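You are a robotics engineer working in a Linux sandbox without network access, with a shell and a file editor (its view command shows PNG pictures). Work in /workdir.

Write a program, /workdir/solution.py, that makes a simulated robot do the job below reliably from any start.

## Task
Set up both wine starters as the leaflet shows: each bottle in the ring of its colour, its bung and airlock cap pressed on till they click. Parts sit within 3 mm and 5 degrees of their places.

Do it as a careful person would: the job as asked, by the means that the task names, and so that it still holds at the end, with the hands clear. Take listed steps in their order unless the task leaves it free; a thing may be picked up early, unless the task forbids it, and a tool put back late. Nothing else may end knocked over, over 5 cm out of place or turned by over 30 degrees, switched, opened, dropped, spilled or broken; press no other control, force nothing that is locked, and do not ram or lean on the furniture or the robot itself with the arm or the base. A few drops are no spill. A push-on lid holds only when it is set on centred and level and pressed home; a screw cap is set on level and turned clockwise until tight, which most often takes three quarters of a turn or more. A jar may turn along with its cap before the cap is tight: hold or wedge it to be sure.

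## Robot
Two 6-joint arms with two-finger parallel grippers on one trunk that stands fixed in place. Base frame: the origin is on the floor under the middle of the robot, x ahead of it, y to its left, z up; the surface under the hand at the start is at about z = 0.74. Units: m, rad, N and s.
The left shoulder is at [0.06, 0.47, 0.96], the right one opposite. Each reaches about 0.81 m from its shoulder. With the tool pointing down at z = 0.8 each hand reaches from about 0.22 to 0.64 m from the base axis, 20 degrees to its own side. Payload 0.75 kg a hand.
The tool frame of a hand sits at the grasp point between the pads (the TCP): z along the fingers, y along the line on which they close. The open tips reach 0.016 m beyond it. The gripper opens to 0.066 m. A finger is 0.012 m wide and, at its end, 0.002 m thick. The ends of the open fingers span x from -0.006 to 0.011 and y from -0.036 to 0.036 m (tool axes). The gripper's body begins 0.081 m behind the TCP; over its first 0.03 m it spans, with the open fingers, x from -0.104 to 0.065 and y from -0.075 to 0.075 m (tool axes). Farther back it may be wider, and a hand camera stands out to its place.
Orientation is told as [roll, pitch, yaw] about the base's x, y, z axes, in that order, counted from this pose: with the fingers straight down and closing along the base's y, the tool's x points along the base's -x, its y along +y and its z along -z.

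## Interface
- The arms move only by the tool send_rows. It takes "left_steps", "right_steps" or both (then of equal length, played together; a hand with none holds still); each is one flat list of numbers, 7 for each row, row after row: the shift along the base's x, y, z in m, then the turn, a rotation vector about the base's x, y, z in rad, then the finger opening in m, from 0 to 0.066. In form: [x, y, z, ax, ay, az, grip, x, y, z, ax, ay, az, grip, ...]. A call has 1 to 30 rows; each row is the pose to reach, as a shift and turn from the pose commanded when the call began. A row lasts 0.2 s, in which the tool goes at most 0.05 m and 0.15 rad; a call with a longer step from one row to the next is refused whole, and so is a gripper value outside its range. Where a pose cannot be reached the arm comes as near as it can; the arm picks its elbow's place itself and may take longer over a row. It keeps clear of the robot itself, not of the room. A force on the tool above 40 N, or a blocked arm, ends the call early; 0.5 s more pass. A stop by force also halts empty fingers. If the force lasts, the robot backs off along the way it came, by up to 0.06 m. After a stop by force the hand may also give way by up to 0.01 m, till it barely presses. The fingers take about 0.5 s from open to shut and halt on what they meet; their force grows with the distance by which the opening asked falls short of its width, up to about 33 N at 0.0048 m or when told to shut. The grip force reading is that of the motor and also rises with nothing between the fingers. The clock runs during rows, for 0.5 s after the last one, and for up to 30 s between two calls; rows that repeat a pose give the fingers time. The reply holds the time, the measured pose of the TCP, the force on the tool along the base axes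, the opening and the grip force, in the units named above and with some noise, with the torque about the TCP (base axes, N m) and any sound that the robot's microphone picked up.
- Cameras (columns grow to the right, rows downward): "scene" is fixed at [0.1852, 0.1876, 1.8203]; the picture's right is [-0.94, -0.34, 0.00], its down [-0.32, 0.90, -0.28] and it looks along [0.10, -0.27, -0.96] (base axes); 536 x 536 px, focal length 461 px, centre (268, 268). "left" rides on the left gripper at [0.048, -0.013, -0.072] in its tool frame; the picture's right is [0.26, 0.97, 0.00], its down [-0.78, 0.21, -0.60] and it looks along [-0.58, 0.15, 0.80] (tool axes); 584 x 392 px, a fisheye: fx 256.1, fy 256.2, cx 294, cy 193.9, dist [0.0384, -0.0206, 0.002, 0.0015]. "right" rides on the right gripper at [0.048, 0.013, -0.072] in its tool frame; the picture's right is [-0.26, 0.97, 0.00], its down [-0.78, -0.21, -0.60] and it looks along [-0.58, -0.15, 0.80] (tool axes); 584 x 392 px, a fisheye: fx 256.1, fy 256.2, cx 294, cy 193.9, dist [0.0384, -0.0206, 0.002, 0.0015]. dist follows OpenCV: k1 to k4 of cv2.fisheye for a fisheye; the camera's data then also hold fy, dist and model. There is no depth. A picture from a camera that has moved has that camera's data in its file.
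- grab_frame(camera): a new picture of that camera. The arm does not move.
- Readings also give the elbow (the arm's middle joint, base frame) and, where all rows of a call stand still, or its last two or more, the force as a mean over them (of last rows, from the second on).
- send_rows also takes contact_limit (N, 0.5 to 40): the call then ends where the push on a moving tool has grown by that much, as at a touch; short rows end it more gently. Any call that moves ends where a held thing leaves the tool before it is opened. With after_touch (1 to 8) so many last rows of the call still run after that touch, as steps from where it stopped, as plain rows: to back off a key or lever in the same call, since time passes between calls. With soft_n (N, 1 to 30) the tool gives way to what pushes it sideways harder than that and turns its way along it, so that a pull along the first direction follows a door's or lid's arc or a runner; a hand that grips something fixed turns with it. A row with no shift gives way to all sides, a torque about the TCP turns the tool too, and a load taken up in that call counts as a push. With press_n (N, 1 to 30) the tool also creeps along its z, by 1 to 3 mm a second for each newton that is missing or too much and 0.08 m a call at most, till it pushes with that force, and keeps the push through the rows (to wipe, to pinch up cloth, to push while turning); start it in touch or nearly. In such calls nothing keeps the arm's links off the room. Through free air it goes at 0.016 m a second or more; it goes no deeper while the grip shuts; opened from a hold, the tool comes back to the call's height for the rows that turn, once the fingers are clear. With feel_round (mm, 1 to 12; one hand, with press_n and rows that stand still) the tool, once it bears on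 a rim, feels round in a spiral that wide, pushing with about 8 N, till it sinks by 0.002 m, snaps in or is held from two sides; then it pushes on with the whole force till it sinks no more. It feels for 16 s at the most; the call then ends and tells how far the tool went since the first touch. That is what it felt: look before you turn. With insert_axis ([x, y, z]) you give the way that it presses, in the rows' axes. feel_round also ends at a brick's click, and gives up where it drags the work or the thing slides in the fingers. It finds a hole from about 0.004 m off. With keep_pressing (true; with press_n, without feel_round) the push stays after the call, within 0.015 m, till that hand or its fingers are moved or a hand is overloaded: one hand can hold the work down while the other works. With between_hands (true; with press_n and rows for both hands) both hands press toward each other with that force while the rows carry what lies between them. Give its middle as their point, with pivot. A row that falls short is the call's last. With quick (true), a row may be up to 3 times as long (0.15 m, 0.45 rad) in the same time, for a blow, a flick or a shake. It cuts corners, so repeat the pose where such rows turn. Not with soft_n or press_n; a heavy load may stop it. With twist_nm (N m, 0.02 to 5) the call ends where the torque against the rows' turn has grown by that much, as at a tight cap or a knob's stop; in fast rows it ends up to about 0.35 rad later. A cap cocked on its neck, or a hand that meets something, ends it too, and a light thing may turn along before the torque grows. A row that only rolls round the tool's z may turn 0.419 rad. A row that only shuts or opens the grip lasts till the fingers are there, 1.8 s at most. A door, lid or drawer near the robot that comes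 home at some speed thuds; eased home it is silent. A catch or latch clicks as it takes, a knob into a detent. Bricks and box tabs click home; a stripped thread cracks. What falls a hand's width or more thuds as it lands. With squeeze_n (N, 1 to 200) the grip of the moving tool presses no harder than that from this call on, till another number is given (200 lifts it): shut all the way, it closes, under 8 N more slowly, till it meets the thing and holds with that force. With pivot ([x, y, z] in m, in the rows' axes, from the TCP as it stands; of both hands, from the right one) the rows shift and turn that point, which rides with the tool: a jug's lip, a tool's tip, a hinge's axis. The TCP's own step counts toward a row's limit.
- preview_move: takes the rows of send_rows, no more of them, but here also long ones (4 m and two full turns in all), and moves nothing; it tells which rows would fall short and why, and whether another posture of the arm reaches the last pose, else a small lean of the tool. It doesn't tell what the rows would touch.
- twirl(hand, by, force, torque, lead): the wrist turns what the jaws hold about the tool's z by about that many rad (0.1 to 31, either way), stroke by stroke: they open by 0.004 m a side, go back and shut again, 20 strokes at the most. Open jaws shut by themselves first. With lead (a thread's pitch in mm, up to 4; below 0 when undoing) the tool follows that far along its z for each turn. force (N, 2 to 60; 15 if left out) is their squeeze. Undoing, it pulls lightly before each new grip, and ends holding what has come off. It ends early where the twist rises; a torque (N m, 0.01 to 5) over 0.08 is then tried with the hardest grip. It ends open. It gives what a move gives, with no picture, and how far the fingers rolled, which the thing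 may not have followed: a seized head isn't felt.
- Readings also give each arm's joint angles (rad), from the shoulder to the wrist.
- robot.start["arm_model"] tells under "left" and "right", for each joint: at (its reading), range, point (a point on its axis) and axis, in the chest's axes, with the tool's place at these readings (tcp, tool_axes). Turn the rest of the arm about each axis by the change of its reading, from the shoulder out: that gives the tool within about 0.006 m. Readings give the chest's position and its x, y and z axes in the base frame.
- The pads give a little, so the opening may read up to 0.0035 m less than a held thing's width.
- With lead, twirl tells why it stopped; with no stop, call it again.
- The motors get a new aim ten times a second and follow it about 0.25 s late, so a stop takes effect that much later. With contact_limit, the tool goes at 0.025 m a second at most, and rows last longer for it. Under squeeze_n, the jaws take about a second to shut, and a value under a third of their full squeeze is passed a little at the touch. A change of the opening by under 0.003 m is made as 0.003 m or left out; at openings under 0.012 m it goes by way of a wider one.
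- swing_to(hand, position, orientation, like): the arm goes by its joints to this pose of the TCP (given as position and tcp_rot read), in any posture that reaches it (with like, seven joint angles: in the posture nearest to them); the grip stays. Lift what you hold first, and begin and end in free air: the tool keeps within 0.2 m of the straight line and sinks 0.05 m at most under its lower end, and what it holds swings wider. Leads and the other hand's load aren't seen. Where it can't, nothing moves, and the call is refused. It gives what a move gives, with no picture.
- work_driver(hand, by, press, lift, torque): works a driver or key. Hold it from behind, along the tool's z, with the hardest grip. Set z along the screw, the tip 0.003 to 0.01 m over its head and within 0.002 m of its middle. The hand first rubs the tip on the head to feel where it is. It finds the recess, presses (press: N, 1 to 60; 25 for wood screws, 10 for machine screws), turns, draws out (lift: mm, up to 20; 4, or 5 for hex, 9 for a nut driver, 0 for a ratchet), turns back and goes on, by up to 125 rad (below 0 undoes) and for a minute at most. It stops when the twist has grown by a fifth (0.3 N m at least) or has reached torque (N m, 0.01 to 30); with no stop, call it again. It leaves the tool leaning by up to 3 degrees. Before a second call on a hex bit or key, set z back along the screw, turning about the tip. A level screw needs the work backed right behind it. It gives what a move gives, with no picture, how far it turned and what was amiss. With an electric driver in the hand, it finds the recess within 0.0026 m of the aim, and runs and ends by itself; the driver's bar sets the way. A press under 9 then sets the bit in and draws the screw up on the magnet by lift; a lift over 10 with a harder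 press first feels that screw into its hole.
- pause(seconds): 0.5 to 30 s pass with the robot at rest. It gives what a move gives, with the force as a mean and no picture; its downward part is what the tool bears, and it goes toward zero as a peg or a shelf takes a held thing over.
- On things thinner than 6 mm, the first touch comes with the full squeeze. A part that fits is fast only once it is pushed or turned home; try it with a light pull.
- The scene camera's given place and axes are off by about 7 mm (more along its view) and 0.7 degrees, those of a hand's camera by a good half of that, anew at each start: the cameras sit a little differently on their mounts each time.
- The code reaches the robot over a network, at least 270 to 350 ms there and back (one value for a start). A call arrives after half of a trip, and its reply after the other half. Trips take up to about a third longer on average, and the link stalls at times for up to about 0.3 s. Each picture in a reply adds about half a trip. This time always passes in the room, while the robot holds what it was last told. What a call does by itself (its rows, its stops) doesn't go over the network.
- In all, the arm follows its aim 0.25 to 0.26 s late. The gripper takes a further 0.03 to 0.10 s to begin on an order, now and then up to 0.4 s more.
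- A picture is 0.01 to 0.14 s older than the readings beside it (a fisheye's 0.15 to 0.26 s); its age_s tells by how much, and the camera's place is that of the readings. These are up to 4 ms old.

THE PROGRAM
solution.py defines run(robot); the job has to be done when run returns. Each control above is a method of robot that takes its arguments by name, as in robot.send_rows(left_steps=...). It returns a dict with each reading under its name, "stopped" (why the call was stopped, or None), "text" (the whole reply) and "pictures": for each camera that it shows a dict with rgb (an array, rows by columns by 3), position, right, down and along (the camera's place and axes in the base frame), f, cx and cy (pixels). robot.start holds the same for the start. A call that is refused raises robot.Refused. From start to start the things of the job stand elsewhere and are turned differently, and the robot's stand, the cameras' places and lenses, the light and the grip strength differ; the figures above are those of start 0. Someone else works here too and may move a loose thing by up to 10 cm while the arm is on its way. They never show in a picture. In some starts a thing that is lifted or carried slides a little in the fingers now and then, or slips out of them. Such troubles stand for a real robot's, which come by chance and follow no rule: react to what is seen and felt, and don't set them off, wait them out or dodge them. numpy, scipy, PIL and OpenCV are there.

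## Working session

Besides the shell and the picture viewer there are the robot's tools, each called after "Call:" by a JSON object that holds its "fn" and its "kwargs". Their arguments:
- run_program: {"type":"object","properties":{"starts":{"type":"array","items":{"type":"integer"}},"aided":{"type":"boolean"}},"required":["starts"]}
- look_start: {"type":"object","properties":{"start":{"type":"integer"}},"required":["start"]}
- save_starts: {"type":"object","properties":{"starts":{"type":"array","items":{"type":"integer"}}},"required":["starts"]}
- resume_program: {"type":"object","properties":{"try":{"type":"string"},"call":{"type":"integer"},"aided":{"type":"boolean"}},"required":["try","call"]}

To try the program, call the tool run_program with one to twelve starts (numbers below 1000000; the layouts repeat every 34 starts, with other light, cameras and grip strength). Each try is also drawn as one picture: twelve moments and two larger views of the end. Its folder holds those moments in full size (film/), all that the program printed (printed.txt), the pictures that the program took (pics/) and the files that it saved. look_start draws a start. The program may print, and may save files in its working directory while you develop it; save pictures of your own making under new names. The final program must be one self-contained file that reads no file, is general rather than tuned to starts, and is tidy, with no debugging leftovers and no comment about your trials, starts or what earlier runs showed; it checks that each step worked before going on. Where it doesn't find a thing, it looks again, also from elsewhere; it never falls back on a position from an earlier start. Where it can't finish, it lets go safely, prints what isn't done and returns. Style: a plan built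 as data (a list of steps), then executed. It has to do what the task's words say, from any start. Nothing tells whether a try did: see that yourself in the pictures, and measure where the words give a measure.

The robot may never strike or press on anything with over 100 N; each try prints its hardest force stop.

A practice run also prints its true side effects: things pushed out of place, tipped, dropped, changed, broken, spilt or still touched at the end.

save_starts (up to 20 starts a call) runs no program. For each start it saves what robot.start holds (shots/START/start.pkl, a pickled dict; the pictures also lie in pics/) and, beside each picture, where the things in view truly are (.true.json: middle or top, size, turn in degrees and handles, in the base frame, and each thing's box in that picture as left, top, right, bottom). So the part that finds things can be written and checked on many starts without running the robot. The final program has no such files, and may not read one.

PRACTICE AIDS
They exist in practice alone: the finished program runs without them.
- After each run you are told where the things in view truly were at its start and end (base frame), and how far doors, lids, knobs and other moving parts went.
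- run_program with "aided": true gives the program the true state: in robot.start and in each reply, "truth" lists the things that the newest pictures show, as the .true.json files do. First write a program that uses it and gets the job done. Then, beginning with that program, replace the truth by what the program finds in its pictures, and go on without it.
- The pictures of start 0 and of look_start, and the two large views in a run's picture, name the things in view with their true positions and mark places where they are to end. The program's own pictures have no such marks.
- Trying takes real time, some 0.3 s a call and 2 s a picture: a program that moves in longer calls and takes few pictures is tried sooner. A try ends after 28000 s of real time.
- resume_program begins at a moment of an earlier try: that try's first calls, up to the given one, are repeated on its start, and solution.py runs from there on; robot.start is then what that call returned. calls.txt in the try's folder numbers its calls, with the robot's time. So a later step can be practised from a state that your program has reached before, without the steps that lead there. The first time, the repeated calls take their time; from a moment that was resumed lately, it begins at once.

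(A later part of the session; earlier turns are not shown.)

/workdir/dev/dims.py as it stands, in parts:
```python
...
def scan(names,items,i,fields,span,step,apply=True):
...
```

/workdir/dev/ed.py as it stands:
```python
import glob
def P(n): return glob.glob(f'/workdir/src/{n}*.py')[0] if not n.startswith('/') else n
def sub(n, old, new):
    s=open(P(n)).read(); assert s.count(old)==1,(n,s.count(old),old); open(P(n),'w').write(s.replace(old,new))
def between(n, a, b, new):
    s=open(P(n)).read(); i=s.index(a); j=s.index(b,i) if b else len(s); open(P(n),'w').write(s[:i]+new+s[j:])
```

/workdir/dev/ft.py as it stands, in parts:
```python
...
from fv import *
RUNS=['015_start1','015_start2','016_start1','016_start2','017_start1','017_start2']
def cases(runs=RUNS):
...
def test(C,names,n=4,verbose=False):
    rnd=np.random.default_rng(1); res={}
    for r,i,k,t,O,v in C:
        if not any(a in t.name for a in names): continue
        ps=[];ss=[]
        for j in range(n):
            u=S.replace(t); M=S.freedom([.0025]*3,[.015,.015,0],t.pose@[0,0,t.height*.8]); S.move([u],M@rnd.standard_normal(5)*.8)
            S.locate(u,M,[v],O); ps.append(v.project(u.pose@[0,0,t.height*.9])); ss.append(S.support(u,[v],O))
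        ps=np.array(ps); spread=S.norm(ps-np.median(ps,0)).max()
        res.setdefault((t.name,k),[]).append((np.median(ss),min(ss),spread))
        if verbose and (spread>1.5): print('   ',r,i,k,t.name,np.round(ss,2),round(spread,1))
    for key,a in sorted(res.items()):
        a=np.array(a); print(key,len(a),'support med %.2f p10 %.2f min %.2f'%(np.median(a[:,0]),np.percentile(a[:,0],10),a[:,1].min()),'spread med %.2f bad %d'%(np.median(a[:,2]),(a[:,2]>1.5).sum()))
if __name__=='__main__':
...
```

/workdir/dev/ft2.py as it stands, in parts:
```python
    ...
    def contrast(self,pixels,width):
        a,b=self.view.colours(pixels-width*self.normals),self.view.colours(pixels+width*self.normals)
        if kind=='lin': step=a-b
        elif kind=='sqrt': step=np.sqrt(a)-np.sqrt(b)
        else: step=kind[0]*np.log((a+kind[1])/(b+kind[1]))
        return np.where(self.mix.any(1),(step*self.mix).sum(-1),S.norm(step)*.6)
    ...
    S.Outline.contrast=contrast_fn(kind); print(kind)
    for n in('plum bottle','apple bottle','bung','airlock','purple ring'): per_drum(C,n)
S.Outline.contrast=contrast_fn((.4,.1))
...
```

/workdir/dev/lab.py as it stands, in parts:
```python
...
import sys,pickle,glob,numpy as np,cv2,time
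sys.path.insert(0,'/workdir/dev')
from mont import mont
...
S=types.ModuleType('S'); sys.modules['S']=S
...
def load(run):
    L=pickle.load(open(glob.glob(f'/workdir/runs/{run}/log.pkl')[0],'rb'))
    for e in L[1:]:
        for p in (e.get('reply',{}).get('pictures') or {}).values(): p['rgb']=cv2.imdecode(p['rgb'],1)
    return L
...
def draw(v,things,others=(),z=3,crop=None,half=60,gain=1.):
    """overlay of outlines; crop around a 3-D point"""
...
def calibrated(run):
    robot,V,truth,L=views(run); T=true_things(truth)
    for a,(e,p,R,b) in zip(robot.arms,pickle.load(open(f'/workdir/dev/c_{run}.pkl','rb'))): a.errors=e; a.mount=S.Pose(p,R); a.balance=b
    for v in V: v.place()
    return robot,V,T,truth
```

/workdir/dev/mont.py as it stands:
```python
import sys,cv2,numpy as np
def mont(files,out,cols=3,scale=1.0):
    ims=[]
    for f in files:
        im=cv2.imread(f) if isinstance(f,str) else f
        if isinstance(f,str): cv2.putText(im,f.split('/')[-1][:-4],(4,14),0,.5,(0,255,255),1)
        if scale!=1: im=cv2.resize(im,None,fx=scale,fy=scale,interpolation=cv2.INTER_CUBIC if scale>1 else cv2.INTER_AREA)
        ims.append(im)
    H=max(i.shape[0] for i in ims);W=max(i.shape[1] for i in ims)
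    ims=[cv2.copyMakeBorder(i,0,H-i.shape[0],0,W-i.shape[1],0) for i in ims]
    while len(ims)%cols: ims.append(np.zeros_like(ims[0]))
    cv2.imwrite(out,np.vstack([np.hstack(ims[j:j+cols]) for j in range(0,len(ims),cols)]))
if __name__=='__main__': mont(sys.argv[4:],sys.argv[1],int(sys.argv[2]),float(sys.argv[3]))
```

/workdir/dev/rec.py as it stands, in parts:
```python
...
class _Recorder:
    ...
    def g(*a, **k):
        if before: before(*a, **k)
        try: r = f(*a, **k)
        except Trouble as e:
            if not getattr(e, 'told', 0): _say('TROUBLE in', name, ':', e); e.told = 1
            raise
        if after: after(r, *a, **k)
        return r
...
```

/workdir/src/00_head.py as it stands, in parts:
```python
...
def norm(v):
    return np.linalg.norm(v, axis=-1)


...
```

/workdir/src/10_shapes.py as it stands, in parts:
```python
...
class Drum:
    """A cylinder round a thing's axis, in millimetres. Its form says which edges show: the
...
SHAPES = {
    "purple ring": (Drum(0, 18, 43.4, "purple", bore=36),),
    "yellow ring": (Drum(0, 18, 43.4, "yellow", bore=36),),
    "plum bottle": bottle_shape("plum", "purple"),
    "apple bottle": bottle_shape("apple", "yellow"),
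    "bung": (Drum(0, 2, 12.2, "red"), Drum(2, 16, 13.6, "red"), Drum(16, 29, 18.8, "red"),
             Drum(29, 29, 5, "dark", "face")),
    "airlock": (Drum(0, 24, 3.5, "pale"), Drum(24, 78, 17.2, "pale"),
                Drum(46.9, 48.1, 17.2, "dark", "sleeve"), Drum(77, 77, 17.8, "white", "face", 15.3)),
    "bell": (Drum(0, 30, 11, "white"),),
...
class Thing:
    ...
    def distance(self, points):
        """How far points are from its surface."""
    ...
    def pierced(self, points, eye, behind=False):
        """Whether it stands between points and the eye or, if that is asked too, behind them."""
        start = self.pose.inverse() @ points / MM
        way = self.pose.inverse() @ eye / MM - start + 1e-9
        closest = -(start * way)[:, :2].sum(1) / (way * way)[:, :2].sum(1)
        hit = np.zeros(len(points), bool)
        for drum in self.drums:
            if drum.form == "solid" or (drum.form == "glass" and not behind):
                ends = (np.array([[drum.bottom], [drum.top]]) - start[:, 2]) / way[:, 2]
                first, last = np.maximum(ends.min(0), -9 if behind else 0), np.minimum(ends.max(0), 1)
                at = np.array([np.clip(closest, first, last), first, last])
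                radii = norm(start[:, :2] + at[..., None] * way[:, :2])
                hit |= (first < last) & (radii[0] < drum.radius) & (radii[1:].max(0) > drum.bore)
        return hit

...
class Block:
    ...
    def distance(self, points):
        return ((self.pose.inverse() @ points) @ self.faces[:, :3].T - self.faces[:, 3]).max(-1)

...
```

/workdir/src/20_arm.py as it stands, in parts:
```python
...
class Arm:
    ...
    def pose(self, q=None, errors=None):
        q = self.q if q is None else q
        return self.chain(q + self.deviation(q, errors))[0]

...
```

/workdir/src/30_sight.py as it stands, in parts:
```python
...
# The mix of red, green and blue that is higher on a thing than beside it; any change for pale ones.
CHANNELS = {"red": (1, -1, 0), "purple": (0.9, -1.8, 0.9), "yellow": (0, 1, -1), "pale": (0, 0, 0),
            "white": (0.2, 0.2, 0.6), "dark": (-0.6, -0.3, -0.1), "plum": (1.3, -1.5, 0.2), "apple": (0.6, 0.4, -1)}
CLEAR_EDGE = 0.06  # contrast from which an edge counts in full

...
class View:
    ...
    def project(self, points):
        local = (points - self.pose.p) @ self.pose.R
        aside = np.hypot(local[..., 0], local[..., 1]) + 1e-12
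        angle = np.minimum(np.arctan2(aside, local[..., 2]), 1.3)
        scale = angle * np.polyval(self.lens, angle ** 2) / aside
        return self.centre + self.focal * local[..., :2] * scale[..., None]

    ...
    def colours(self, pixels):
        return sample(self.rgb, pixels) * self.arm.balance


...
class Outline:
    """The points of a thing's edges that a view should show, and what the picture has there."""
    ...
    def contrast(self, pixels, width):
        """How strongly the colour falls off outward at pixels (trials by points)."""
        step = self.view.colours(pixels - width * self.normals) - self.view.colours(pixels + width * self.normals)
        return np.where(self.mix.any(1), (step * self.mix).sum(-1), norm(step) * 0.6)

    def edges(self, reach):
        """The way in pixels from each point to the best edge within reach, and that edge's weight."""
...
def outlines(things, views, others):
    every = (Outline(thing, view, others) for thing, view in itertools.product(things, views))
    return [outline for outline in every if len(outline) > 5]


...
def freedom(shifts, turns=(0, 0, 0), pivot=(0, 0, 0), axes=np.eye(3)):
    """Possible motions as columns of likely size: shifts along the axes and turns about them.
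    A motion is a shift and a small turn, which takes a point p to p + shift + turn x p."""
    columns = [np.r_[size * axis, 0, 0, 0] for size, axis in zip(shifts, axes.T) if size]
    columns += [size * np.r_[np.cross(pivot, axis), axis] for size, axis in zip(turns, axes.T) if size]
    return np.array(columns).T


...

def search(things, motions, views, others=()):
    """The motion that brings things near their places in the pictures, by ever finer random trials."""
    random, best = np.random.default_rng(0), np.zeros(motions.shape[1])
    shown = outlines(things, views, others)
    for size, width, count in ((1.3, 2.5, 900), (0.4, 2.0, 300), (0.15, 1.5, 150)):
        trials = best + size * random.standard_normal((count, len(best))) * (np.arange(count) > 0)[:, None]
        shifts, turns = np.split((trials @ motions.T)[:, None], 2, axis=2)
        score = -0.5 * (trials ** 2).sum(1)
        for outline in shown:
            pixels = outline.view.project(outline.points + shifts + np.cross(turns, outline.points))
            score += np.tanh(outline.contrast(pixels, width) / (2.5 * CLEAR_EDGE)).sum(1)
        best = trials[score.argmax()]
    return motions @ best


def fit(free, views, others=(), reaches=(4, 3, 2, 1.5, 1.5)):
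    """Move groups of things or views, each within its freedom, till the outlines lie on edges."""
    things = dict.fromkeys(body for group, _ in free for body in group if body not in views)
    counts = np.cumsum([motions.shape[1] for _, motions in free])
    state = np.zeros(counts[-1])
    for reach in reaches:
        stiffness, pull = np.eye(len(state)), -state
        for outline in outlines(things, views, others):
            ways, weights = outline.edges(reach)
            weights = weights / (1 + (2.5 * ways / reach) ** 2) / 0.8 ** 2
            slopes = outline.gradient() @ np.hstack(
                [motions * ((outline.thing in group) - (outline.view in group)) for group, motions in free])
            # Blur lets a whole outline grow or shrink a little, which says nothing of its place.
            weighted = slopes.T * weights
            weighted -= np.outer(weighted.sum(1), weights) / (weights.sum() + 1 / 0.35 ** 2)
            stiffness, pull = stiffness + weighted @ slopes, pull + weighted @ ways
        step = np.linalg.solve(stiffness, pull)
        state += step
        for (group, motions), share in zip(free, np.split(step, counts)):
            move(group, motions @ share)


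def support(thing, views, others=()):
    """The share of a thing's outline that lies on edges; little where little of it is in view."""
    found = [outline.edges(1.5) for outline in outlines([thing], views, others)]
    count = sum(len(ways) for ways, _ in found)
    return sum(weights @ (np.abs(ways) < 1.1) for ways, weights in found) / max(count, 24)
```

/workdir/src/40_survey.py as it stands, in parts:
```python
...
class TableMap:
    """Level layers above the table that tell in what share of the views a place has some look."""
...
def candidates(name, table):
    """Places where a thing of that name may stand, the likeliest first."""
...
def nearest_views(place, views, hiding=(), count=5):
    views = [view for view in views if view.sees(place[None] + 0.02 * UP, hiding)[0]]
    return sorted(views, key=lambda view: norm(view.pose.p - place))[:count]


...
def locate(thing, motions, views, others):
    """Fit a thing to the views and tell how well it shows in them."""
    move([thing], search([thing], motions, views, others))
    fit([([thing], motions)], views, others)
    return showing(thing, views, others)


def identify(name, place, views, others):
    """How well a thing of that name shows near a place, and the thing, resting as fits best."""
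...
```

View /workdir/v/m.png

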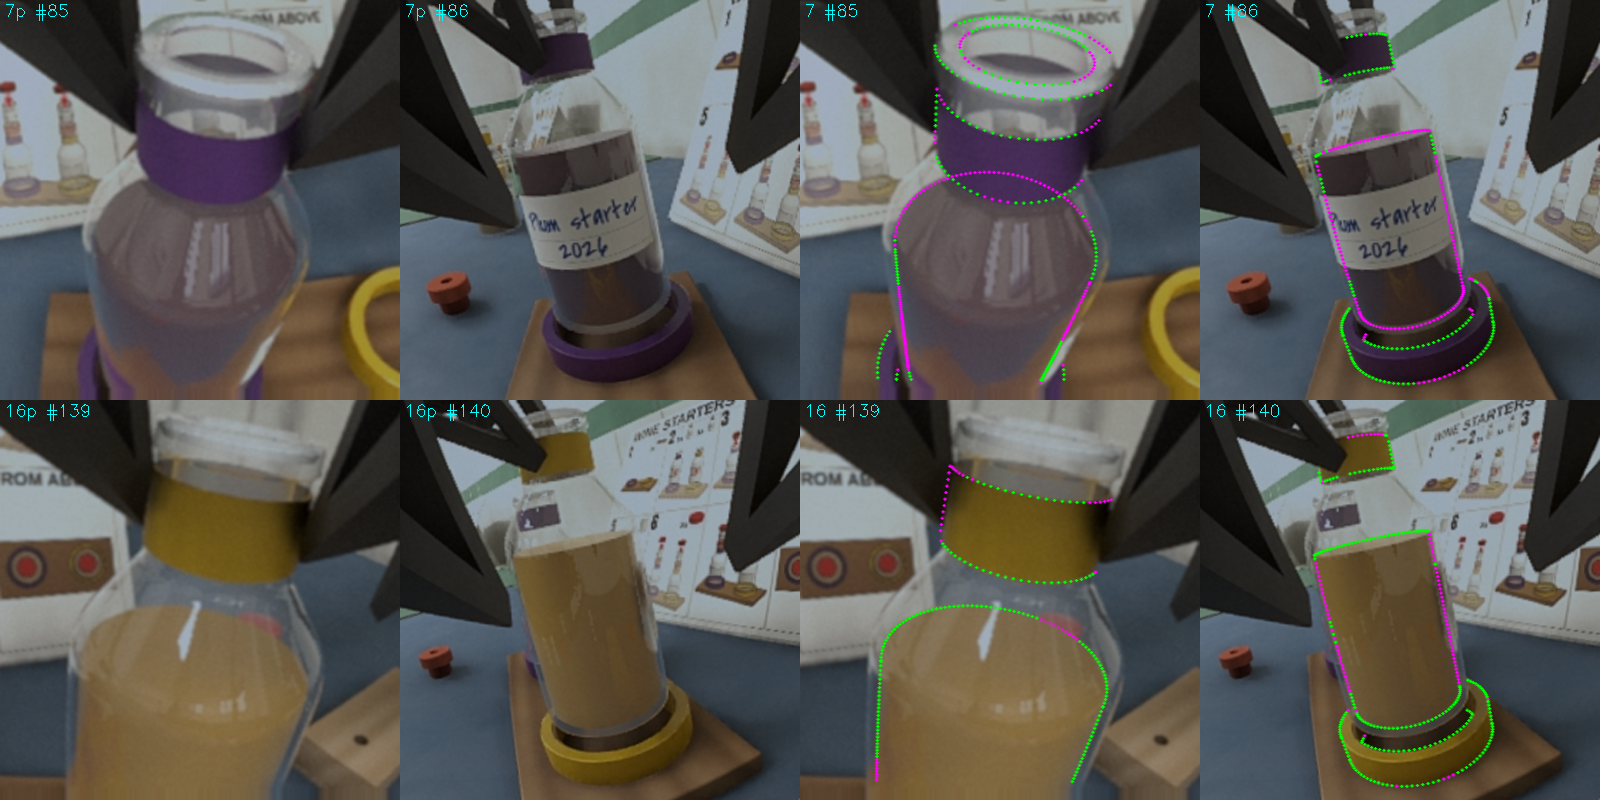

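```bash
cd /workdir/dev && cat > /tmp/e.py <<'EOF'
import sys; sys.path.insert(0,'/workdir/dev')
from ed import *
sub('10','''if drum.form == "solid" or (drum.form == "glass" and not behind):''','''if drum.form != "face" and not (drum.form == "glass" and behind):''')
sub('30','''        step = self.view.colours(pixels - width * self.normals) - self.view.colours(pixels + width * self.normals)
        return np.where(self.mix.any(1), (step * self.mix).sum(-1), norm(step) * 0.6)''',
'''        inside, outside = (self.view.colours(pixels + side * width * self.normals) + 0.1 for side in (-1, 1))
        step = 0.4 * np.log(inside / outside)
        return np.where(self.mix.any(1), (step * self.mix).sum(-1), norm(step) * 0.85)''')
sub('30','"white": (0.2, 0.2, 0.6)','"white": (0.3, 0.3, 0.8)')
EOF
python3 /tmp/e.py; cat > ft3.py <<'EOF'
from ft import *
C=cases(['015_start2','016_start1','017_start2'])
def per_drum(C,name,col):
    acc=[]
    for r,i,k,t,O,v in C:
        if t.name!=name: continue
        o=S.Outline(t,v,O); w,g=o.edges(1.5)
        sel=(o.mix==S.CHANNELS[col]).all(1)
        if not sel.any(): continue
        # false support: outline shifted by 4..7 px
        f=[]
        p0=o.pixels
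        for d in(-7,-4,4,7):
            o.pixels=p0+d*o.normals; w2,g2=o.edges(1.5); f.append((g2[sel]*(abs(w2[sel])<1.1)).mean())
        acc.append(((g[sel]*(abs(w[sel])<1.1)).mean(),np.mean(f),k))
    a=np.array(acc); print('  ',name,col,S.CHANNELS[col],'own',a[a[:,2]==0,:2].mean(0),'side',a[a[:,2]==1,:2].mean(0),'p10 %.2f'%np.percentile(a[:,0],10))
for m in((1.3,-1.5,.2),(2,-2,0),(1,-1.6,-.2),(1.5,-2,-.2),(1.5,-1.5,-.6),(2,-2.5,-.2),(1.2,-2.2,0),(0.01,0.0,0)):
    S.CHANNELS['plum']=m; per_drum(C,'plum bottle','plum')
for m in((.9,-1.8,.9),(.7,-1.8,.9),(.5,-1.8,1),(.9,-2,.7),(1.2,-2.4,1.2),(1,-2.4,1.1)):
    S.CHANNELS['purple']=m; per_drum(C,'plum bottle','purple'); per_drum(C,'purple ring','purple')
for m in((.6,.4,-1),(.9,.5,-1.4),(1.2,0,-1.2),(.4,1,-1.4)):
    S.CHANNELS['apple']=m; per_drum(C,'apple bottle','apple')
for m in((0,1,-1),(.5,.7,-1.2),(0,1.4,-1.4),(-.3,1.5,-1.2)):
    S.CHANNELS['yellow']=m; per_drum(C,'apple bottle','yellow'); per_drum(C,'yellow ring','yellow')
for m in((1,-1,0),(1.4,-1.4,0),(1.3,-.9,-.4),(1.2,-1.4,0)):
    S.CHANNELS['red']=m; per_drum(C,'bung','red')
per_drum(C,'plum bottle','white');per_drum(C,'airlock','white');per_drum(C,'airlock','pale');per_drum(C,'airlock','dark')
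EOF
python3 ft3.py
```

```text
   plum bottle plum (1.3, -1.5, 0.2) own [0.24 0.03] side [0.26 0.02] p10 0.14
   plum bottle plum (2, -2, 0) own [0.39 0.06] side [0.48 0.05] p10 0.26
   plum bottle plum (1, -1.6, -0.2) own [0.45 0.06] side [0.63 0.06] p10 0.32
   plum bottle plum (1.5, -2, -0.2) own [0.48 0.07] side [0.63 0.06] p10 0.33
   plum bottle plum (1.5, -1.5, -0.6) own [0.46 0.07] side [0.62 0.05] p10 0.27
   plum bottle plum (2, -2.5, -0.2) own [0.5  0.09] side [0.65 0.06] p10 0.33
   plum bottle plum (1.2, -2.2, 0) own [0.49 0.08] side [0.66 0.07] p10 0.36
   plum bottle plum (0.01, 0.0, 0) own [0. 0.] side [0. 0.] p10 0.00
   plum bottle purple (0.9, -1.8, 0.9) own [0.62 0.02] side [0.72 0.01] p10 0.55
   purple ring purple (0.9, -1.8, 0.9) own [0.94 0.  ] side [0.73 0.  ] p10 0.68
   plum bottle purple (0.7, -1.8, 0.9) own [0.63 0.03] side [0.75 0.02] p10 0.55
   purple ring purple (0.7, -1.8, 0.9) own [0.91 0.  ] side [0.78 0.01] p10 0.72
   plum bottle purple (0.5, -1.8, 1) own [0.63 0.03] side [0.77 0.03] p10 0.56
   purple ring purple (0.5, -1.8, 1) own [0.91 0.  ] side [0.81 0.01] p10 0.77
   plum bottle purple (0.9, -2, 0.7) own [0.64 0.04] side [0.78 0.04] p10 0.57
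   purple ring purple (0.9, -2, 0.7) own [0.91 0.01] side [0.78 0.03] p10 0.71
   plum bottle purple (1.2, -2.4, 1.2) own [0.63 0.03] side [0.74 0.01] p10 0.56
   purple ring purple (1.2, -2.4, 1.2) own [0.94 0.  ] side [0.76 0.01] p10 0.71
   plum bottle purple (1, -2.4, 1.1) own [0.64 0.04] side [0.77 0.04] p10 0.58
   purple ring purple (1, -2.4, 1.1) own [0.91 0.  ] side [0.8  0.02] p10 0.75
   apple bottle apple (0.6, 0.4, -1) own [0.82 0.01] side [0.61 0.04] p10 0.57
   apple bottle apple (0.9, 0.5, -1.4) own [0.87 0.03] side [0.65 0.07] p10 0.64
   apple bottle apple (1.2, 0, -1.2) own [0.86 0.03] side [0.62 0.07] p10 0.61
   apple bottle apple (0.4, 1, -1.4) own [0.86 0.02] side [0.67 0.06] p10 0.64
   apple bottle yellow (0, 1, -1) own [0.68 0.02] side [0.83 0.01] p10 0.57
   yellow ring yellow (0, 1, -1) own [nan nan] side [0.67 0.04] p10 0.59
   apple bottle yellow (0.5, 0.7, -1.2) own [0.7  0.03] side [0.83 0.02] p10 0.61
   yellow ring yellow (0.5, 0.7, -1.2) own [nan nan] side [0.65 0.05] p10 0.57
   apple bottle yellow (0, 1.4, -1.4) own [0.69 0.03] side [0.83 0.02] p10 0.57
   yellow ring yellow (0, 1.4, -1.4) own [nan nan] side [0.68 0.05] p10 0.60
   apple bottle yellow (-0.3, 1.5, -1.2) own [0.66 0.03] side [0.82 0.01] p10 0.55
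   yellow ring yellow (-0.3, 1.5, -1.2) own [nan nan] side [0.69 0.04] p10 0.61
   bung red (1, -1, 0) own [0.77 0.  ] side [0.7  0.01] p10 0.49
   bung red (1.4, -1.4, 0) own [0.77 0.  ] side [0.71 0.01] p10 0.49
   bung red (1.3, -0.9, -0.4) own [0.77 0.01] side [0.7  0.01] p10 0.42
   bung red (1.2, -1.4, 0) own [0.8  0.01] side [0.7  0.02] p10 0.57
   plum bottle white (0.3, 0.3, 0.8) own [0.64 0.08] side [0.8  0.05] p10 0.51
   airlock white (0.3, 0.3, 0.8) own [0.55 0.05] side [0.01 0.05] p10 0.11
   airlock pale (0, 0, 0) own [0.48 0.17] side [0.25 0.09] p10 0.25
   airlock dark (-0.6, -0.3, -0.1) own [0.95 0.01] side [0.21 0.09] p10 0.04/workdir/dev/ft3.py:16: RuntimeWarning: Mean of empty slice.
  a=np.array(acc); print('  ',name,col,S.CHANNELS[col],'own',a[a[:,2]==0,:2].mean(0),'side',a[a[:,2]==1,:2].mean(0),'p10 %.2f'%np.percentile(a[:,0],10))
numpy/_core/_methods.py:136: RuntimeWarning: invalid value encountered in divide
  ret = um.true_divide(
```

```bash
cd /workdir/dev && cat > /tmp/e.py <<'EOF'
import sys; sys.path.insert(0,'/workdir/dev')
from ed import *
sub('30','''        inside, outside = (self.view.colours(pixels + side * width * self.normals) + 0.1 for side in (-1, 1))
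        step = 0.4 * np.log(inside / outside)
        return np.where(self.mix.any(1), (step * self.mix).sum(-1), norm(step) * 0.85)''','''        step = self.view.colours(pixels - width * self.normals) - self.view.colours(pixels + width * self.normals)
        return np.where(self.mix.any(1), (step * self.mix).sum(-1), norm(step) * 0.6)''')
sub('30','"white": (0.3, 0.3, 0.8)','"white": (0.2, 0.2, 0.6)')
EOF
python3 /tmp/e.py; sed -i 's/for m in((.9,-1.8,.9).*/for m in((.9,-1.8,.9),(1.3,-2.6,1.3),(1.2,-2.8,1.3),(1,-3,1.6),(1.4,-3.4,1.7),(1.8,-3.6,1.8)):/' ft3.py; python3 ft3.py 2>/dev/null; python3 fv.py 016_start1 40p 40 41p 41 43p 43
```

```text
   plum bottle plum (1.3, -1.5, 0.2) own [0.22 0.02] side [0.27 0.01] p10 0.15
   plum bottle plum (2, -2, 0) own [0.37 0.05] side [0.48 0.03] p10 0.24
   plum bottle plum (1, -1.6, -0.2) own [0.45 0.06] side [0.63 0.06] p10 0.32
   plum bottle plum (1.5, -2, -0.2) own [0.48 0.06] side [0.64 0.06] p10 0.33
   plum bottle plum (1.5, -1.5, -0.6) own [0.47 0.07] side [0.63 0.06] p10 0.31
   plum bottle plum (2, -2.5, -0.2) own [0.51 0.08] side [0.66 0.06] p10 0.34
   plum bottle plum (1.2, -2.2, 0) own [0.48 0.08] side [0.66 0.07] p10 0.35
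   plum bottle plum (0.01, 0.0, 0) own [0. 0.] side [0. 0.] p10 0.00
   plum bottle purple (0.9, -1.8, 0.9) own [0.59 0.01] side [0.75 0.01] p10 0.39
   purple ring purple (0.9, -1.8, 0.9) own [0.92 0.  ] side [0.65 0.  ] p10 0.59
   plum bottle purple (1.3, -2.6, 1.3) own [0.63 0.02] side [0.81 0.01] p10 0.48
   purple ring purple (1.3, -2.6, 1.3) own [0.96 0.  ] side [0.8 0. ] p10 0.75
   plum bottle purple (1.2, -2.8, 1.3) own [0.65 0.03] side [0.83 0.04] p10 0.54
   purple ring purple (1.2, -2.8, 1.3) own [0.98 0.  ] side [0.89 0.  ] p10 0.85
   plum bottle purple (1, -3, 1.6) own [0.65 0.04] side [0.83 0.05] p10 0.54
   purple ring purple (1, -3, 1.6) own [0.96 0.  ] side [0.94 0.01] p10 0.91
   plum bottle purple (1.4, -3.4, 1.7) own [0.66 0.04] side [0.83 0.04] p10 0.54
   purple ring purple (1.4, -3.4, 1.7) own [0.98 0.  ] side [0.93 0.01] p10 0.90
   plum bottle purple (1.8, -3.6, 1.8) own [0.65 0.03] side [0.82 0.02] p10 0.51
   purple ring purple (1.8, -3.6, 1.8) own [0.96 0.  ] side [0.86 0.01] p10 0.82
   apple bottle apple (0.6, 0.4, -1) own [0.87 0.01] side [0.62 0.03] p10 0.56
   apple bottle apple (0.9, 0.5, -1.4) own [0.9  0.03] side [0.65 0.05] p10 0.62
   apple bottle apple (1.2, 0, -1.2) own [0.89 0.03] side [0.64 0.05] p10 0.59
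   apple bottle apple (0.4, 1, -1.4) own [0.89 0.02] side [0.66 0.04] p10 0.62
   apple bottle yellow (0, 1, -1) own [0.65 0.01] side [0.84 0.01] p10 0.54
   yellow ring yellow (0, 1, -1) own [nan nan] side [0.85 0.01] p10 0.82
   apple bottle yellow (0.5, 0.7, -1.2) own [0.66 0.02] side [0.83 0.02] p10 0.56
   yellow ring yellow (0.5, 0.7, -1.2) own [nan nan] side [0.89 0.01] p10 0.85
   apple bottle yellow (0, 1.4, -1.4) own [0.67 0.02] side [0.86 0.01] p10 0.57
   yellow ring yellow (0, 1.4, -1.4) own [nan nan] side [0.91 0.01] p10 0.87
   apple bottle yellow (-0.3, 1.5, -1.2) own [0.66 0.01] side [0.86 0.01] p10 0.58
   yellow ring yellow (-0.3, 1.5, -1.2) own [nan nan] side [0.89 0.01] p10 0.86
   bung red (1, -1, 0) own [0.81 0.  ] side [0.87 0.01] p10 0.65
   bung red (1.4, -1.4, 0) own [0.83 0.  ] side [0.88 0.01] p10 0.67
   bung red (1.3, -0.9, -0.4) own [0.83 0.01] side [0.87 0.01] p10 0.66
   bung red (1.2, -1.4, 0) own [0.83 0.  ] side [0.88 0.02] p10 0.66
   plum bottle white (0.2, 0.2, 0.6) own [0.67 0.08] side [0.82 0.05] p10 0.52
   airlock white (0.2, 0.2, 0.6) own [0.57 0.04] side [0.01 0.07] p10 0.12
   airlock pale (0, 0, 0) own [0.47 0.16] side [0.25 0.11] p10 0.25
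   airlock dark (-0.6, -0.3, -0.1) own [0.94 0.02] side [0.2 0.1] p10 0.05
```

View /workdir/v/m.png

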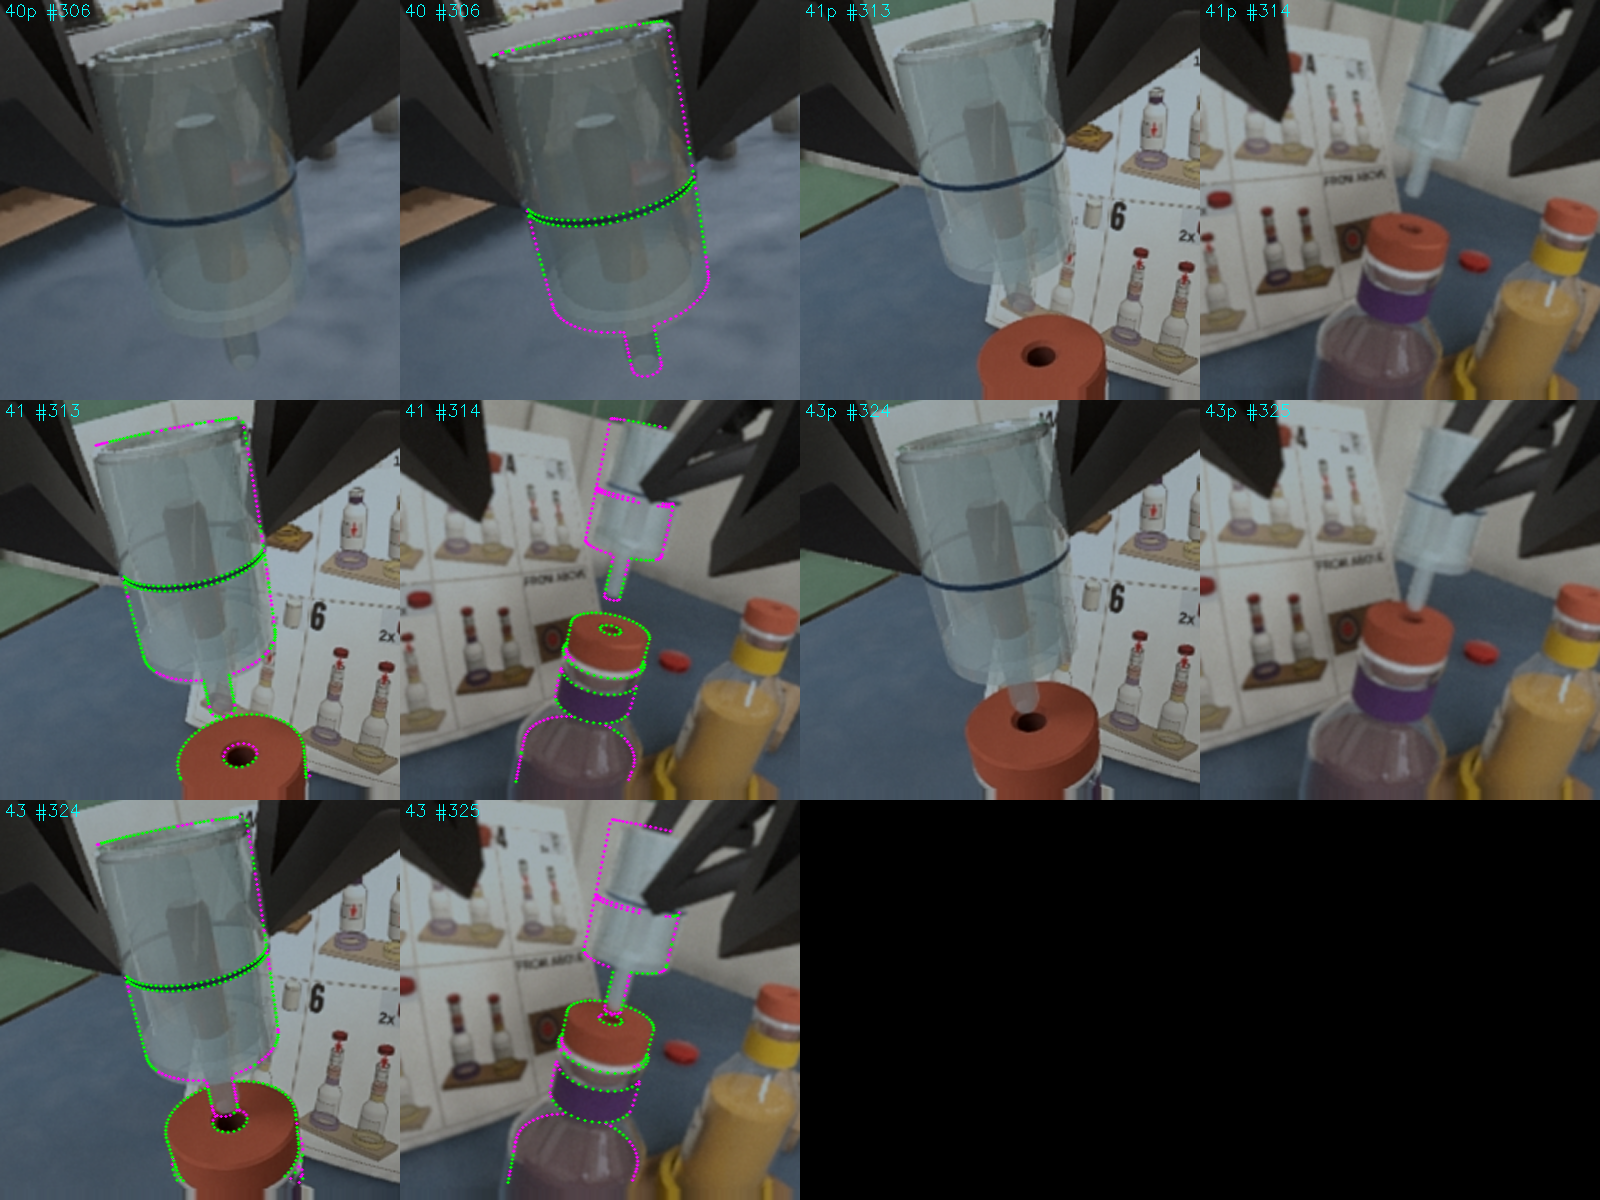

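```bash
cd /workdir/dev && cat > /tmp/e.py <<'EOF'
import sys; sys.path.insert(0,'/workdir/dev')
from ed import *
between('30','CHANNELS = ','CLEAR_EDGE','''CHANNELS = {"red": (1.2, -1.3, 0), "purple": (1.2, -2.9, 1.5), "yellow": (0.1, 1.1, -1.2), "pale": (0, 0, 0),
            "white": (0.2, 0.2, 0.6), "dark": (-0.6, -0.3, -0.1), "plum": (1.3, -1.9, -0.1), "apple": (0.6, 0.6, -1.2)}
''')
between('30','def search(','def fit(','''def search(things, motions, views, others=()):
    """The motion that brings things near their places in the pictures, by ever finer random trials."""
    random, best = np.random.default_rng(0), np.zeros((1, motions.shape[1]))
    shown = outlines(things, views, others)
    for size, width, count in ((1.3, 3.0, 700), (0.55, 2.5, 300), (0.25, 2.0, 200), (0.12, 1.5, 150)):
        steps = size * random.uniform(0.3, 1.7, (count, 1)) * random.standard_normal((count, best.shape[1]))
        trials = np.vstack([best, best[np.arange(count) % len(best)] + steps])
        shifts, turns = np.split((trials @ motions.T)[:, None], 2, axis=2)
        score = -0.5 * (trials ** 2).sum(1)
        for outline in shown:
            pixels = outline.view.project(outline.points + shifts + np.cross(turns, outline.points))
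            score += np.tanh(outline.contrast(pixels, width) / (2.5 * CLEAR_EDGE)).sum(1)
        best = trials[np.argsort(-score)[:8]]
    return motions @ best[0]


''')
sub('10','''    "airlock": (Drum(0, 24, 3.5, "pale"), Drum(24, 78, 17.2, "pale"),
                Drum(46.9, 48.1, 17.2, "dark", "sleeve"), Drum(77, 77, 17.8, "white", "face", 15.3)),''',
'''    "airlock": (Drum(0, 24, 3.5, "pale"), Drum(24, 78, 17.2, "pale"), Drum(46.9, 48.1, 17.2, "dark", "sleeve"),
                Drum(77, 77, 17.8, "white", "face", 15.3), Drum(26, 58, 4.5, "dark", "sleeve")),''')
EOF
python3 /tmp/e.py; sed -i 's/rnd.standard_normal(5)\*.8/rnd.standard_normal(5)*1.3/' ft.py; python3 ft.py
cat > dims2.py <<'EOF'
from ft import *
from dims import scan
C=[c for c in cases() if c[3].name=='airlock' and c[2]==0]
for rnd in range(3):
    I=[]
    for r,i,k,t,O,v in C:
        M=S.freedom([.002]*3,[.03,.03,0],t.pose@[0,0,.05]); S.locate(t,M,[v],O) if not rnd else S.fit([([t],M)],[v],O)
        if S.support(t,[v],O)>.4: I.append((t,v,O))
    print(len(I),np.mean([S.support(t,[v],O) for t,v,O in I]))
    for i,f in((4,['radius']),(4,['top']),(4,['bottom']),(0,['radius']),(0,['bottom']),(1,['bottom']),(1,['top']),(3,['radius']),(3,['bore']),(3,['top','bottom']),(2,['radius']),(2,['top']),(2,['bottom'])):
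        big=f[0] in('top','bottom') and i!=2
        scan(['airlock'],I,i,f,3 if big else 1,.75 if big else .25)
print(S.SHAPES['airlock'])
EOF
python3 dims2.py | tail -15
```

```text
321
    015_start1 16 0 apple bottle [0.78 0.5  0.78 0.78] 1.7
    015_start1 42 0 airlock [0.5  0.43 0.49 0.51] 1.8
    015_start1 43 0 airlock [0.39 0.55 0.54 0.54] 4.8
    015_start1 44 0 airlock [0.53 0.52 0.49 0.56] 2.5
    015_start2 2 0 apple bottle [0.68 0.66 0.68 0.69] 3.7
    016_start1 41 0 airlock [0.53 0.49 0.53 0.54] 4.2
    016_start1 41 1 airlock [0.46 0.28 0.48 0.39] 18.8
    016_start1 42 1 airlock [0.41 0.43 0.37 0.43] 4.2
    016_start1 43 1 airlock [0.21 0.44 0.4  0.38] 11.0
    016_start1 44 0 airlock [0.47 0.45 0.31 0.46] 20.9
    016_start1 44 1 airlock [0.55 0.55 0.24 0.27] 2.3
    017_start1 5 0 plum bottle [0.54 0.55 0.41 0.56] 3.5
    017_start1 5 1 plum bottle [0.69 0.68 0.7  0.67] 1.5
    017_start1 29 0 bung [0.24 0.25 0.25 0.24] 2.4
    017_start2 3 0 apple bottle [0.76 0.76 0.78 0.88] 1.6
    017_start2 13 0 plum bottle [0.58 0.59 0.31 0.58] 5.2
('airlock', 0) 18 support med 0.51 p10 0.43 min 0.31 spread med 0.32 bad 5
('airlock', 1) 8 support med 0.44 p10 0.40 min 0.21 spread med 1.58 bad 4
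('apple bottle', 0) 63 support med 0.77 p10 0.66 min 0.48 spread med 0.16 bad 3
('apple bottle', 1) 33 support med 0.70 p10 0.61 min 0.53 spread med 0.14 bad 0
('bung', 0) 56 support med 0.84 p10 0.67 min 0.24 spread med 0.24 bad 1
('bung', 1) 25 support med 0.93 p10 0.83 min 0.71 spread med 0.25 bad 0
('plum bottle', 0) 50 support med 0.58 p10 0.50 min 0.31 spread med 0.11 bad 2
('plum bottle', 1) 28 support med 0.78 p10 0.55 min 0.47 spread med 0.11 bad 1
('purple ring', 0) 3 support med 0.96 p10 0.95 min 0.92 spread med 0.24 bad 0
('purple ring', 1) 12 support med 0.92 p10 0.85 min 0.71 spread med 0.10 bad 0
('yellow ring', 1) 25 support med 0.89 p10 0.76 min 0.57 spread med 0.09 bad 0
72.74799108505249
18 0.5760156395388495
   airlock 4 ['radius'] d 0.01 -> 4.98 [0.05 0.07 0.09 0.11 0.12 0.12 0.09 0.06 0.04]
   airlock 4 ['top'] d 0.02 -> 61.2 [0.09 0.09 0.1  0.1  0.12 0.1  0.09 0.09 0.09]
   airlock 4 ['bottom'] d 0.03 -> 26.87 [0.1  0.1  0.11 0.12 0.12 0.12 0.11 0.11 0.11]
   airlock 0 ['radius'] d 0.01 -> 3.77 [0.11 0.14 0.17 0.2  0.21 0.2  0.18 0.15 0.11]
   airlock 0 ['bottom'] d 0.14 -> 0.71 [0.14 0.15 0.16 0.19 0.21 0.2  0.18 0.17 0.16]
   airlock 1 ['bottom'] d 0.07 -> 22.1 [0.27 0.28 0.28 0.29 0.31 0.3  0.28 0.28 0.29]
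   airlock 1 ['top'] d -0.04 -> 77.99 [0.23 0.22 0.21 0.24 0.31 0.23 0.17 0.16 0.16]
   airlock 3 ['radius'] d -0.0 -> 18.3 [0.32 0.36 0.38 0.39 0.4  0.39 0.38 0.37 0.35]
   airlock 3 ['bore'] d -0.04 -> 14.61 [0.36 0.38 0.39 0.39 0.4  0.39 0.38 0.37 0.35]
   airlock 3 ['top', 'bottom'] d 0.02 -> 77.13 [-0.06 -0.03  0.02  0.2   0.4   0.22 -0.03 -0.1  -0.04]
   airlock 2 ['radius'] d 0.02 -> 17.34 [0.23 0.37 0.5  0.58 0.62 0.59 0.51 0.37 0.2 ]
   airlock 2 ['top'] d 0.0 -> 48.28 [0.13 0.31 0.48 0.59 0.62 0.59 0.51 0.41 0.35]
   airlock 2 ['bottom'] d -0.0 -> 46.77 [0.36 0.41 0.51 0.59 0.62 0.59 0.49 0.32 0.14]
(Drum(bottom=np.float64(0.71), top=24, radius=np.float64(3.77), colour='pale', form='solid', bore=0.0), Drum(bottom=np.float64(22.1), top=np.float64(77.99), radius=17.2, colour='pale', form='solid', bore=0.0), Drum(bottom=np.float64(46.77), top=np.float64(48.28), radius=np.float64(17.34), colour='dark', form='sleeve', bore=0.0), Drum(bottom=np.float64(77.13), top=np.float64(77.13), radius=np.float64(18.3), colour='white', form='face', bore=np.float64(14.61)), Drum(bottom=np.float64(26.87), top=np.float64(61.2), radius=np.float64(4.98), colour='dark', form='sleeve', bore=0.0))
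```

```bash
cd /workdir/dev && cat > /tmp/e.py <<'EOF'
import sys; sys.path.insert(0,'/workdir/dev')
from ed import *
between('10','    "airlock": (Drum(0, 24','    "bell":','''    "airlock": (Drum(0, 23, 3.8, "pale"), Drum(23, 78, 17.2, "pale"), Drum(46.8, 48.3, 17.3, "dark", "sleeve"),
                Drum(77, 77, 18.1, "white", "face", 14.9), Drum(27, 61, 5, "dark", "sleeve")),
''')
EOF
python3 /tmp/e.py; cat x7.py; time python3 x7.py 2>&1 | cut -c1-260
```

```text
from lab import *
for run in (sys.argv[1:] or SURVEYS):
    robot,V,truth,L=views(run); T=true_things(truth); t=time.time()
    vs=V[:8]+V[10:18]
    S.calibrate(robot.arms,vs); t1=time.time()-t
    W=S.World(); W.take_stock(vs)
    pickle.dump([(a.errors,a.mount.p,a.mount.R,a.balance) for a in robot.arms],open(f'/workdir/dev/c_{run}.pkl','wb'))
    pickle.dump(W,open(f'/workdir/dev/w_{run}.pkl','wb'))
    print(run,len(W.things),len(W.blocks),' '.join(f"{w.name[:4]}:{min(S.norm(w.middle-u.middle) for u in T if u.name==w.name)*1e3:.0f}/{S.support(w,S.nearest_views(w.pose.p,vs),W.things):.2f}"+('' if w.pose.axis[2]>.99 else f'/z{w.pose.axis[2]:.2f}') for w in W.things),round(t1,1),round(time.time()-t,1))
012_start25 12 4 purp:5/0.91 yell:5/0.95 plum:7/0.67 appl:3/0.70 bung:6/0.88 bung:5/0.86 airl:5/0.72 airl:5/0.62 bell:5/0.99 bell:4/0.93 cap:3/0.99 cap:5/0.90 3.4 10.1
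012_start3 12 4 purp:5/0.92 yell:6/0.88 plum:5/0.80 appl:4/0.71 bung:6/0.94 bung:5/0.93 airl:5/0.65 airl:4/0.58 bell:4/0.92 bell:5/0.87 cap:3/1.00 cap:5/0.90 4.0 18.4
013_start0 12 4 purp:4/0.96 yell:4/0.87 plum:7/0.74 appl:5/0.70 bung:7/0.98 bung:3/0.97 airl:4/0.70 airl:6/0.56/z-0.02 bell:5/0.95 bell:4/0.88 cap:5/0.95 cap:6/0.88 3.9 17.9
013_start6 11 4 purp:8/0.96 yell:5/0.84 plum:8/0.76 appl:7/0.64 bung:6/0.95 bung:6/0.91 airl:7/0.65 bell:3/0.81 bell:5/0.86 cap:7/0.98 cap:3/0.91 4.0 13.4
013_start7 12 4 purp:5/0.99 yell:4/0.88 plum:4/0.69 appl:4/0.73 bung:5/0.98 bung:4/0.94 airl:4/0.67 airl:3/0.63 bell:3/0.87 bell:4/0.83 cap:4/0.93 cap:4/0.83 3.9 10.8
013_start8 12 4 purp:6/0.91 yell:5/0.90 plum:6/0.60 appl:6/0.74 bung:6/0.96 bung:5/0.88 airl:6/0.74 airl:6/0.67 bell:5/0.97 bell:5/0.94 cap:5/0.97 cap:6/0.95 3.8 10.5
013_start20 12 4 purp:2/0.94 yell:3/0.89 plum:3/0.67 appl:3/0.63 bung:2/0.98 bung:2/0.94 airl:2/0.76 airl:3/0.69 bell:2/0.86 bell:2/0.80 cap:3/0.99 cap:3/0.96 3.9 11.4
013_start23 12 4 purp:7/0.97 yell:9/0.96 plum:9/0.71 appl:6/0.73 bung:6/0.97 bung:9/0.96 airl:6/0.70 airl:7/0.62 bell:9/0.98 bell:6/0.93 cap:5/0.99 cap:4/0.95 4.4 11.7
013_start29 12 4 purp:4/0.96 yell:4/0.86 plum:5/0.79 appl:6/0.65 bung:4/0.96 bung:3/0.96 airl:4/0.72 airl:6/0.65 bell:6/0.86 bell:4/0.87 cap:5/0.97 cap:5/0.97 3.9 12.2
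013_start31 12 4 purp:6/0.95 yell:6/0.90 plum:6/0.77 appl:5/0.72 bung:5/1.00 bung:6/0.99 airl:6/0.77 airl:7/0.76 bell:6/0.93 bell:6/0.83 cap:7/1.00 cap:7/0.99 4.4 12.9
real	2m11.608s
user	2m4.076s
sys	0m2.994s
```

```bash
cd /workdir/dev && cat > x12.py <<'EOF'
from lab import *
run='013_start6'
robot,V,T,truth=calibrated(run); vs=V[:8]+V[10:18]
W=pickle.load(open(f'/workdir/dev/w_{run}.pkl','rb'))
a=[t for t in truth if t['name']=='airlock']; print(a); print([t for t in truth if 'block' in t['name']])
u=[t for t in a if t['tilt']>5][0]; c=np.array(u['centre'])
table=S.TableMap(vs); print(S.candidates('airlock',table))
near=S.nearest_views(c,vs)
for p in S.candidates('airlock',table):
    if S.norm(p[:2]-c[:2])<.04:
        s,t=S.identify('airlock',p,near,W.things); print(p,s,t.middle,t.pose.axis,[b.distance(p+.03*S.UP) for b in W.blocks])
ims=[draw(v,[],z=4,crop=c,half=40) for v in near]+[draw(v,[t],z=4,crop=c,half=40) for v in near]
cv2.imwrite('/workdir/v/m.png',np.vstack([np.hstack(ims[:5]),np.hstack(ims[5:])]))
EOF
python3 x12.py; python3 - <<'EOF'
import json,glob
for i in range(34):
    T={}
    for c in('scene','left','right'):
        for t in json.load(open(f'/workdir/shots/{i}/pics/000_{c}.true.json'))['things']: T.setdefault((t['name'],tuple(t['centre'])),t)
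    for t in T.values():
        if t.get('tilt',0)>1: print(i,t['name'],t['centre'],t['tilt'],t['yaw'])
EOF
ls /workdir/shots
```

```text
[{'name': 'airlock', 'centre': [0.609, -0.42, 0.783], 'size': [0.035, 0.035, 0.078], 'yaw': -19.0, 'tilt': 4, 'foot_top_z': [0.742, 0.823]}, {'name': 'airlock', 'centre': [0.53, -0.216, 0.779], 'size': [0.035, 0.035, 0.078], 'yaw': 142.0, 'tilt': 0, 'foot_top_z': [0.74, 0.818]}]
[{'name': 'drilled block', 'centre': [0.576, -0.364, 0.754], 'size': [0.12, 0.056, 0.028], 'yaw': -91.0, 'tilt': 0, 'foot_top_z': [0.74, 0.768]}]
0 airlock [0.464, -0.456, 0.758] 90 16.0
6 airlock [0.609, -0.42, 0.783] 4 -19.0
0
1
10
11
12
13
14
15
16
17
18
19
2
20
21
22
23
24
25
26
27
28
29
3
30
31
32
33
4
5
6
7
8
9Traceback (most recent call last):
  File "/workdir/dev/x12.py", line 6, in <module>
    u=[t for t in a if t['tilt']>5][0]; c=np.array(u['centre'])
      ~~~~~~~~~~~~~~~~~~~~~~~~~~~~~^^^
IndexError: list index out of range
```

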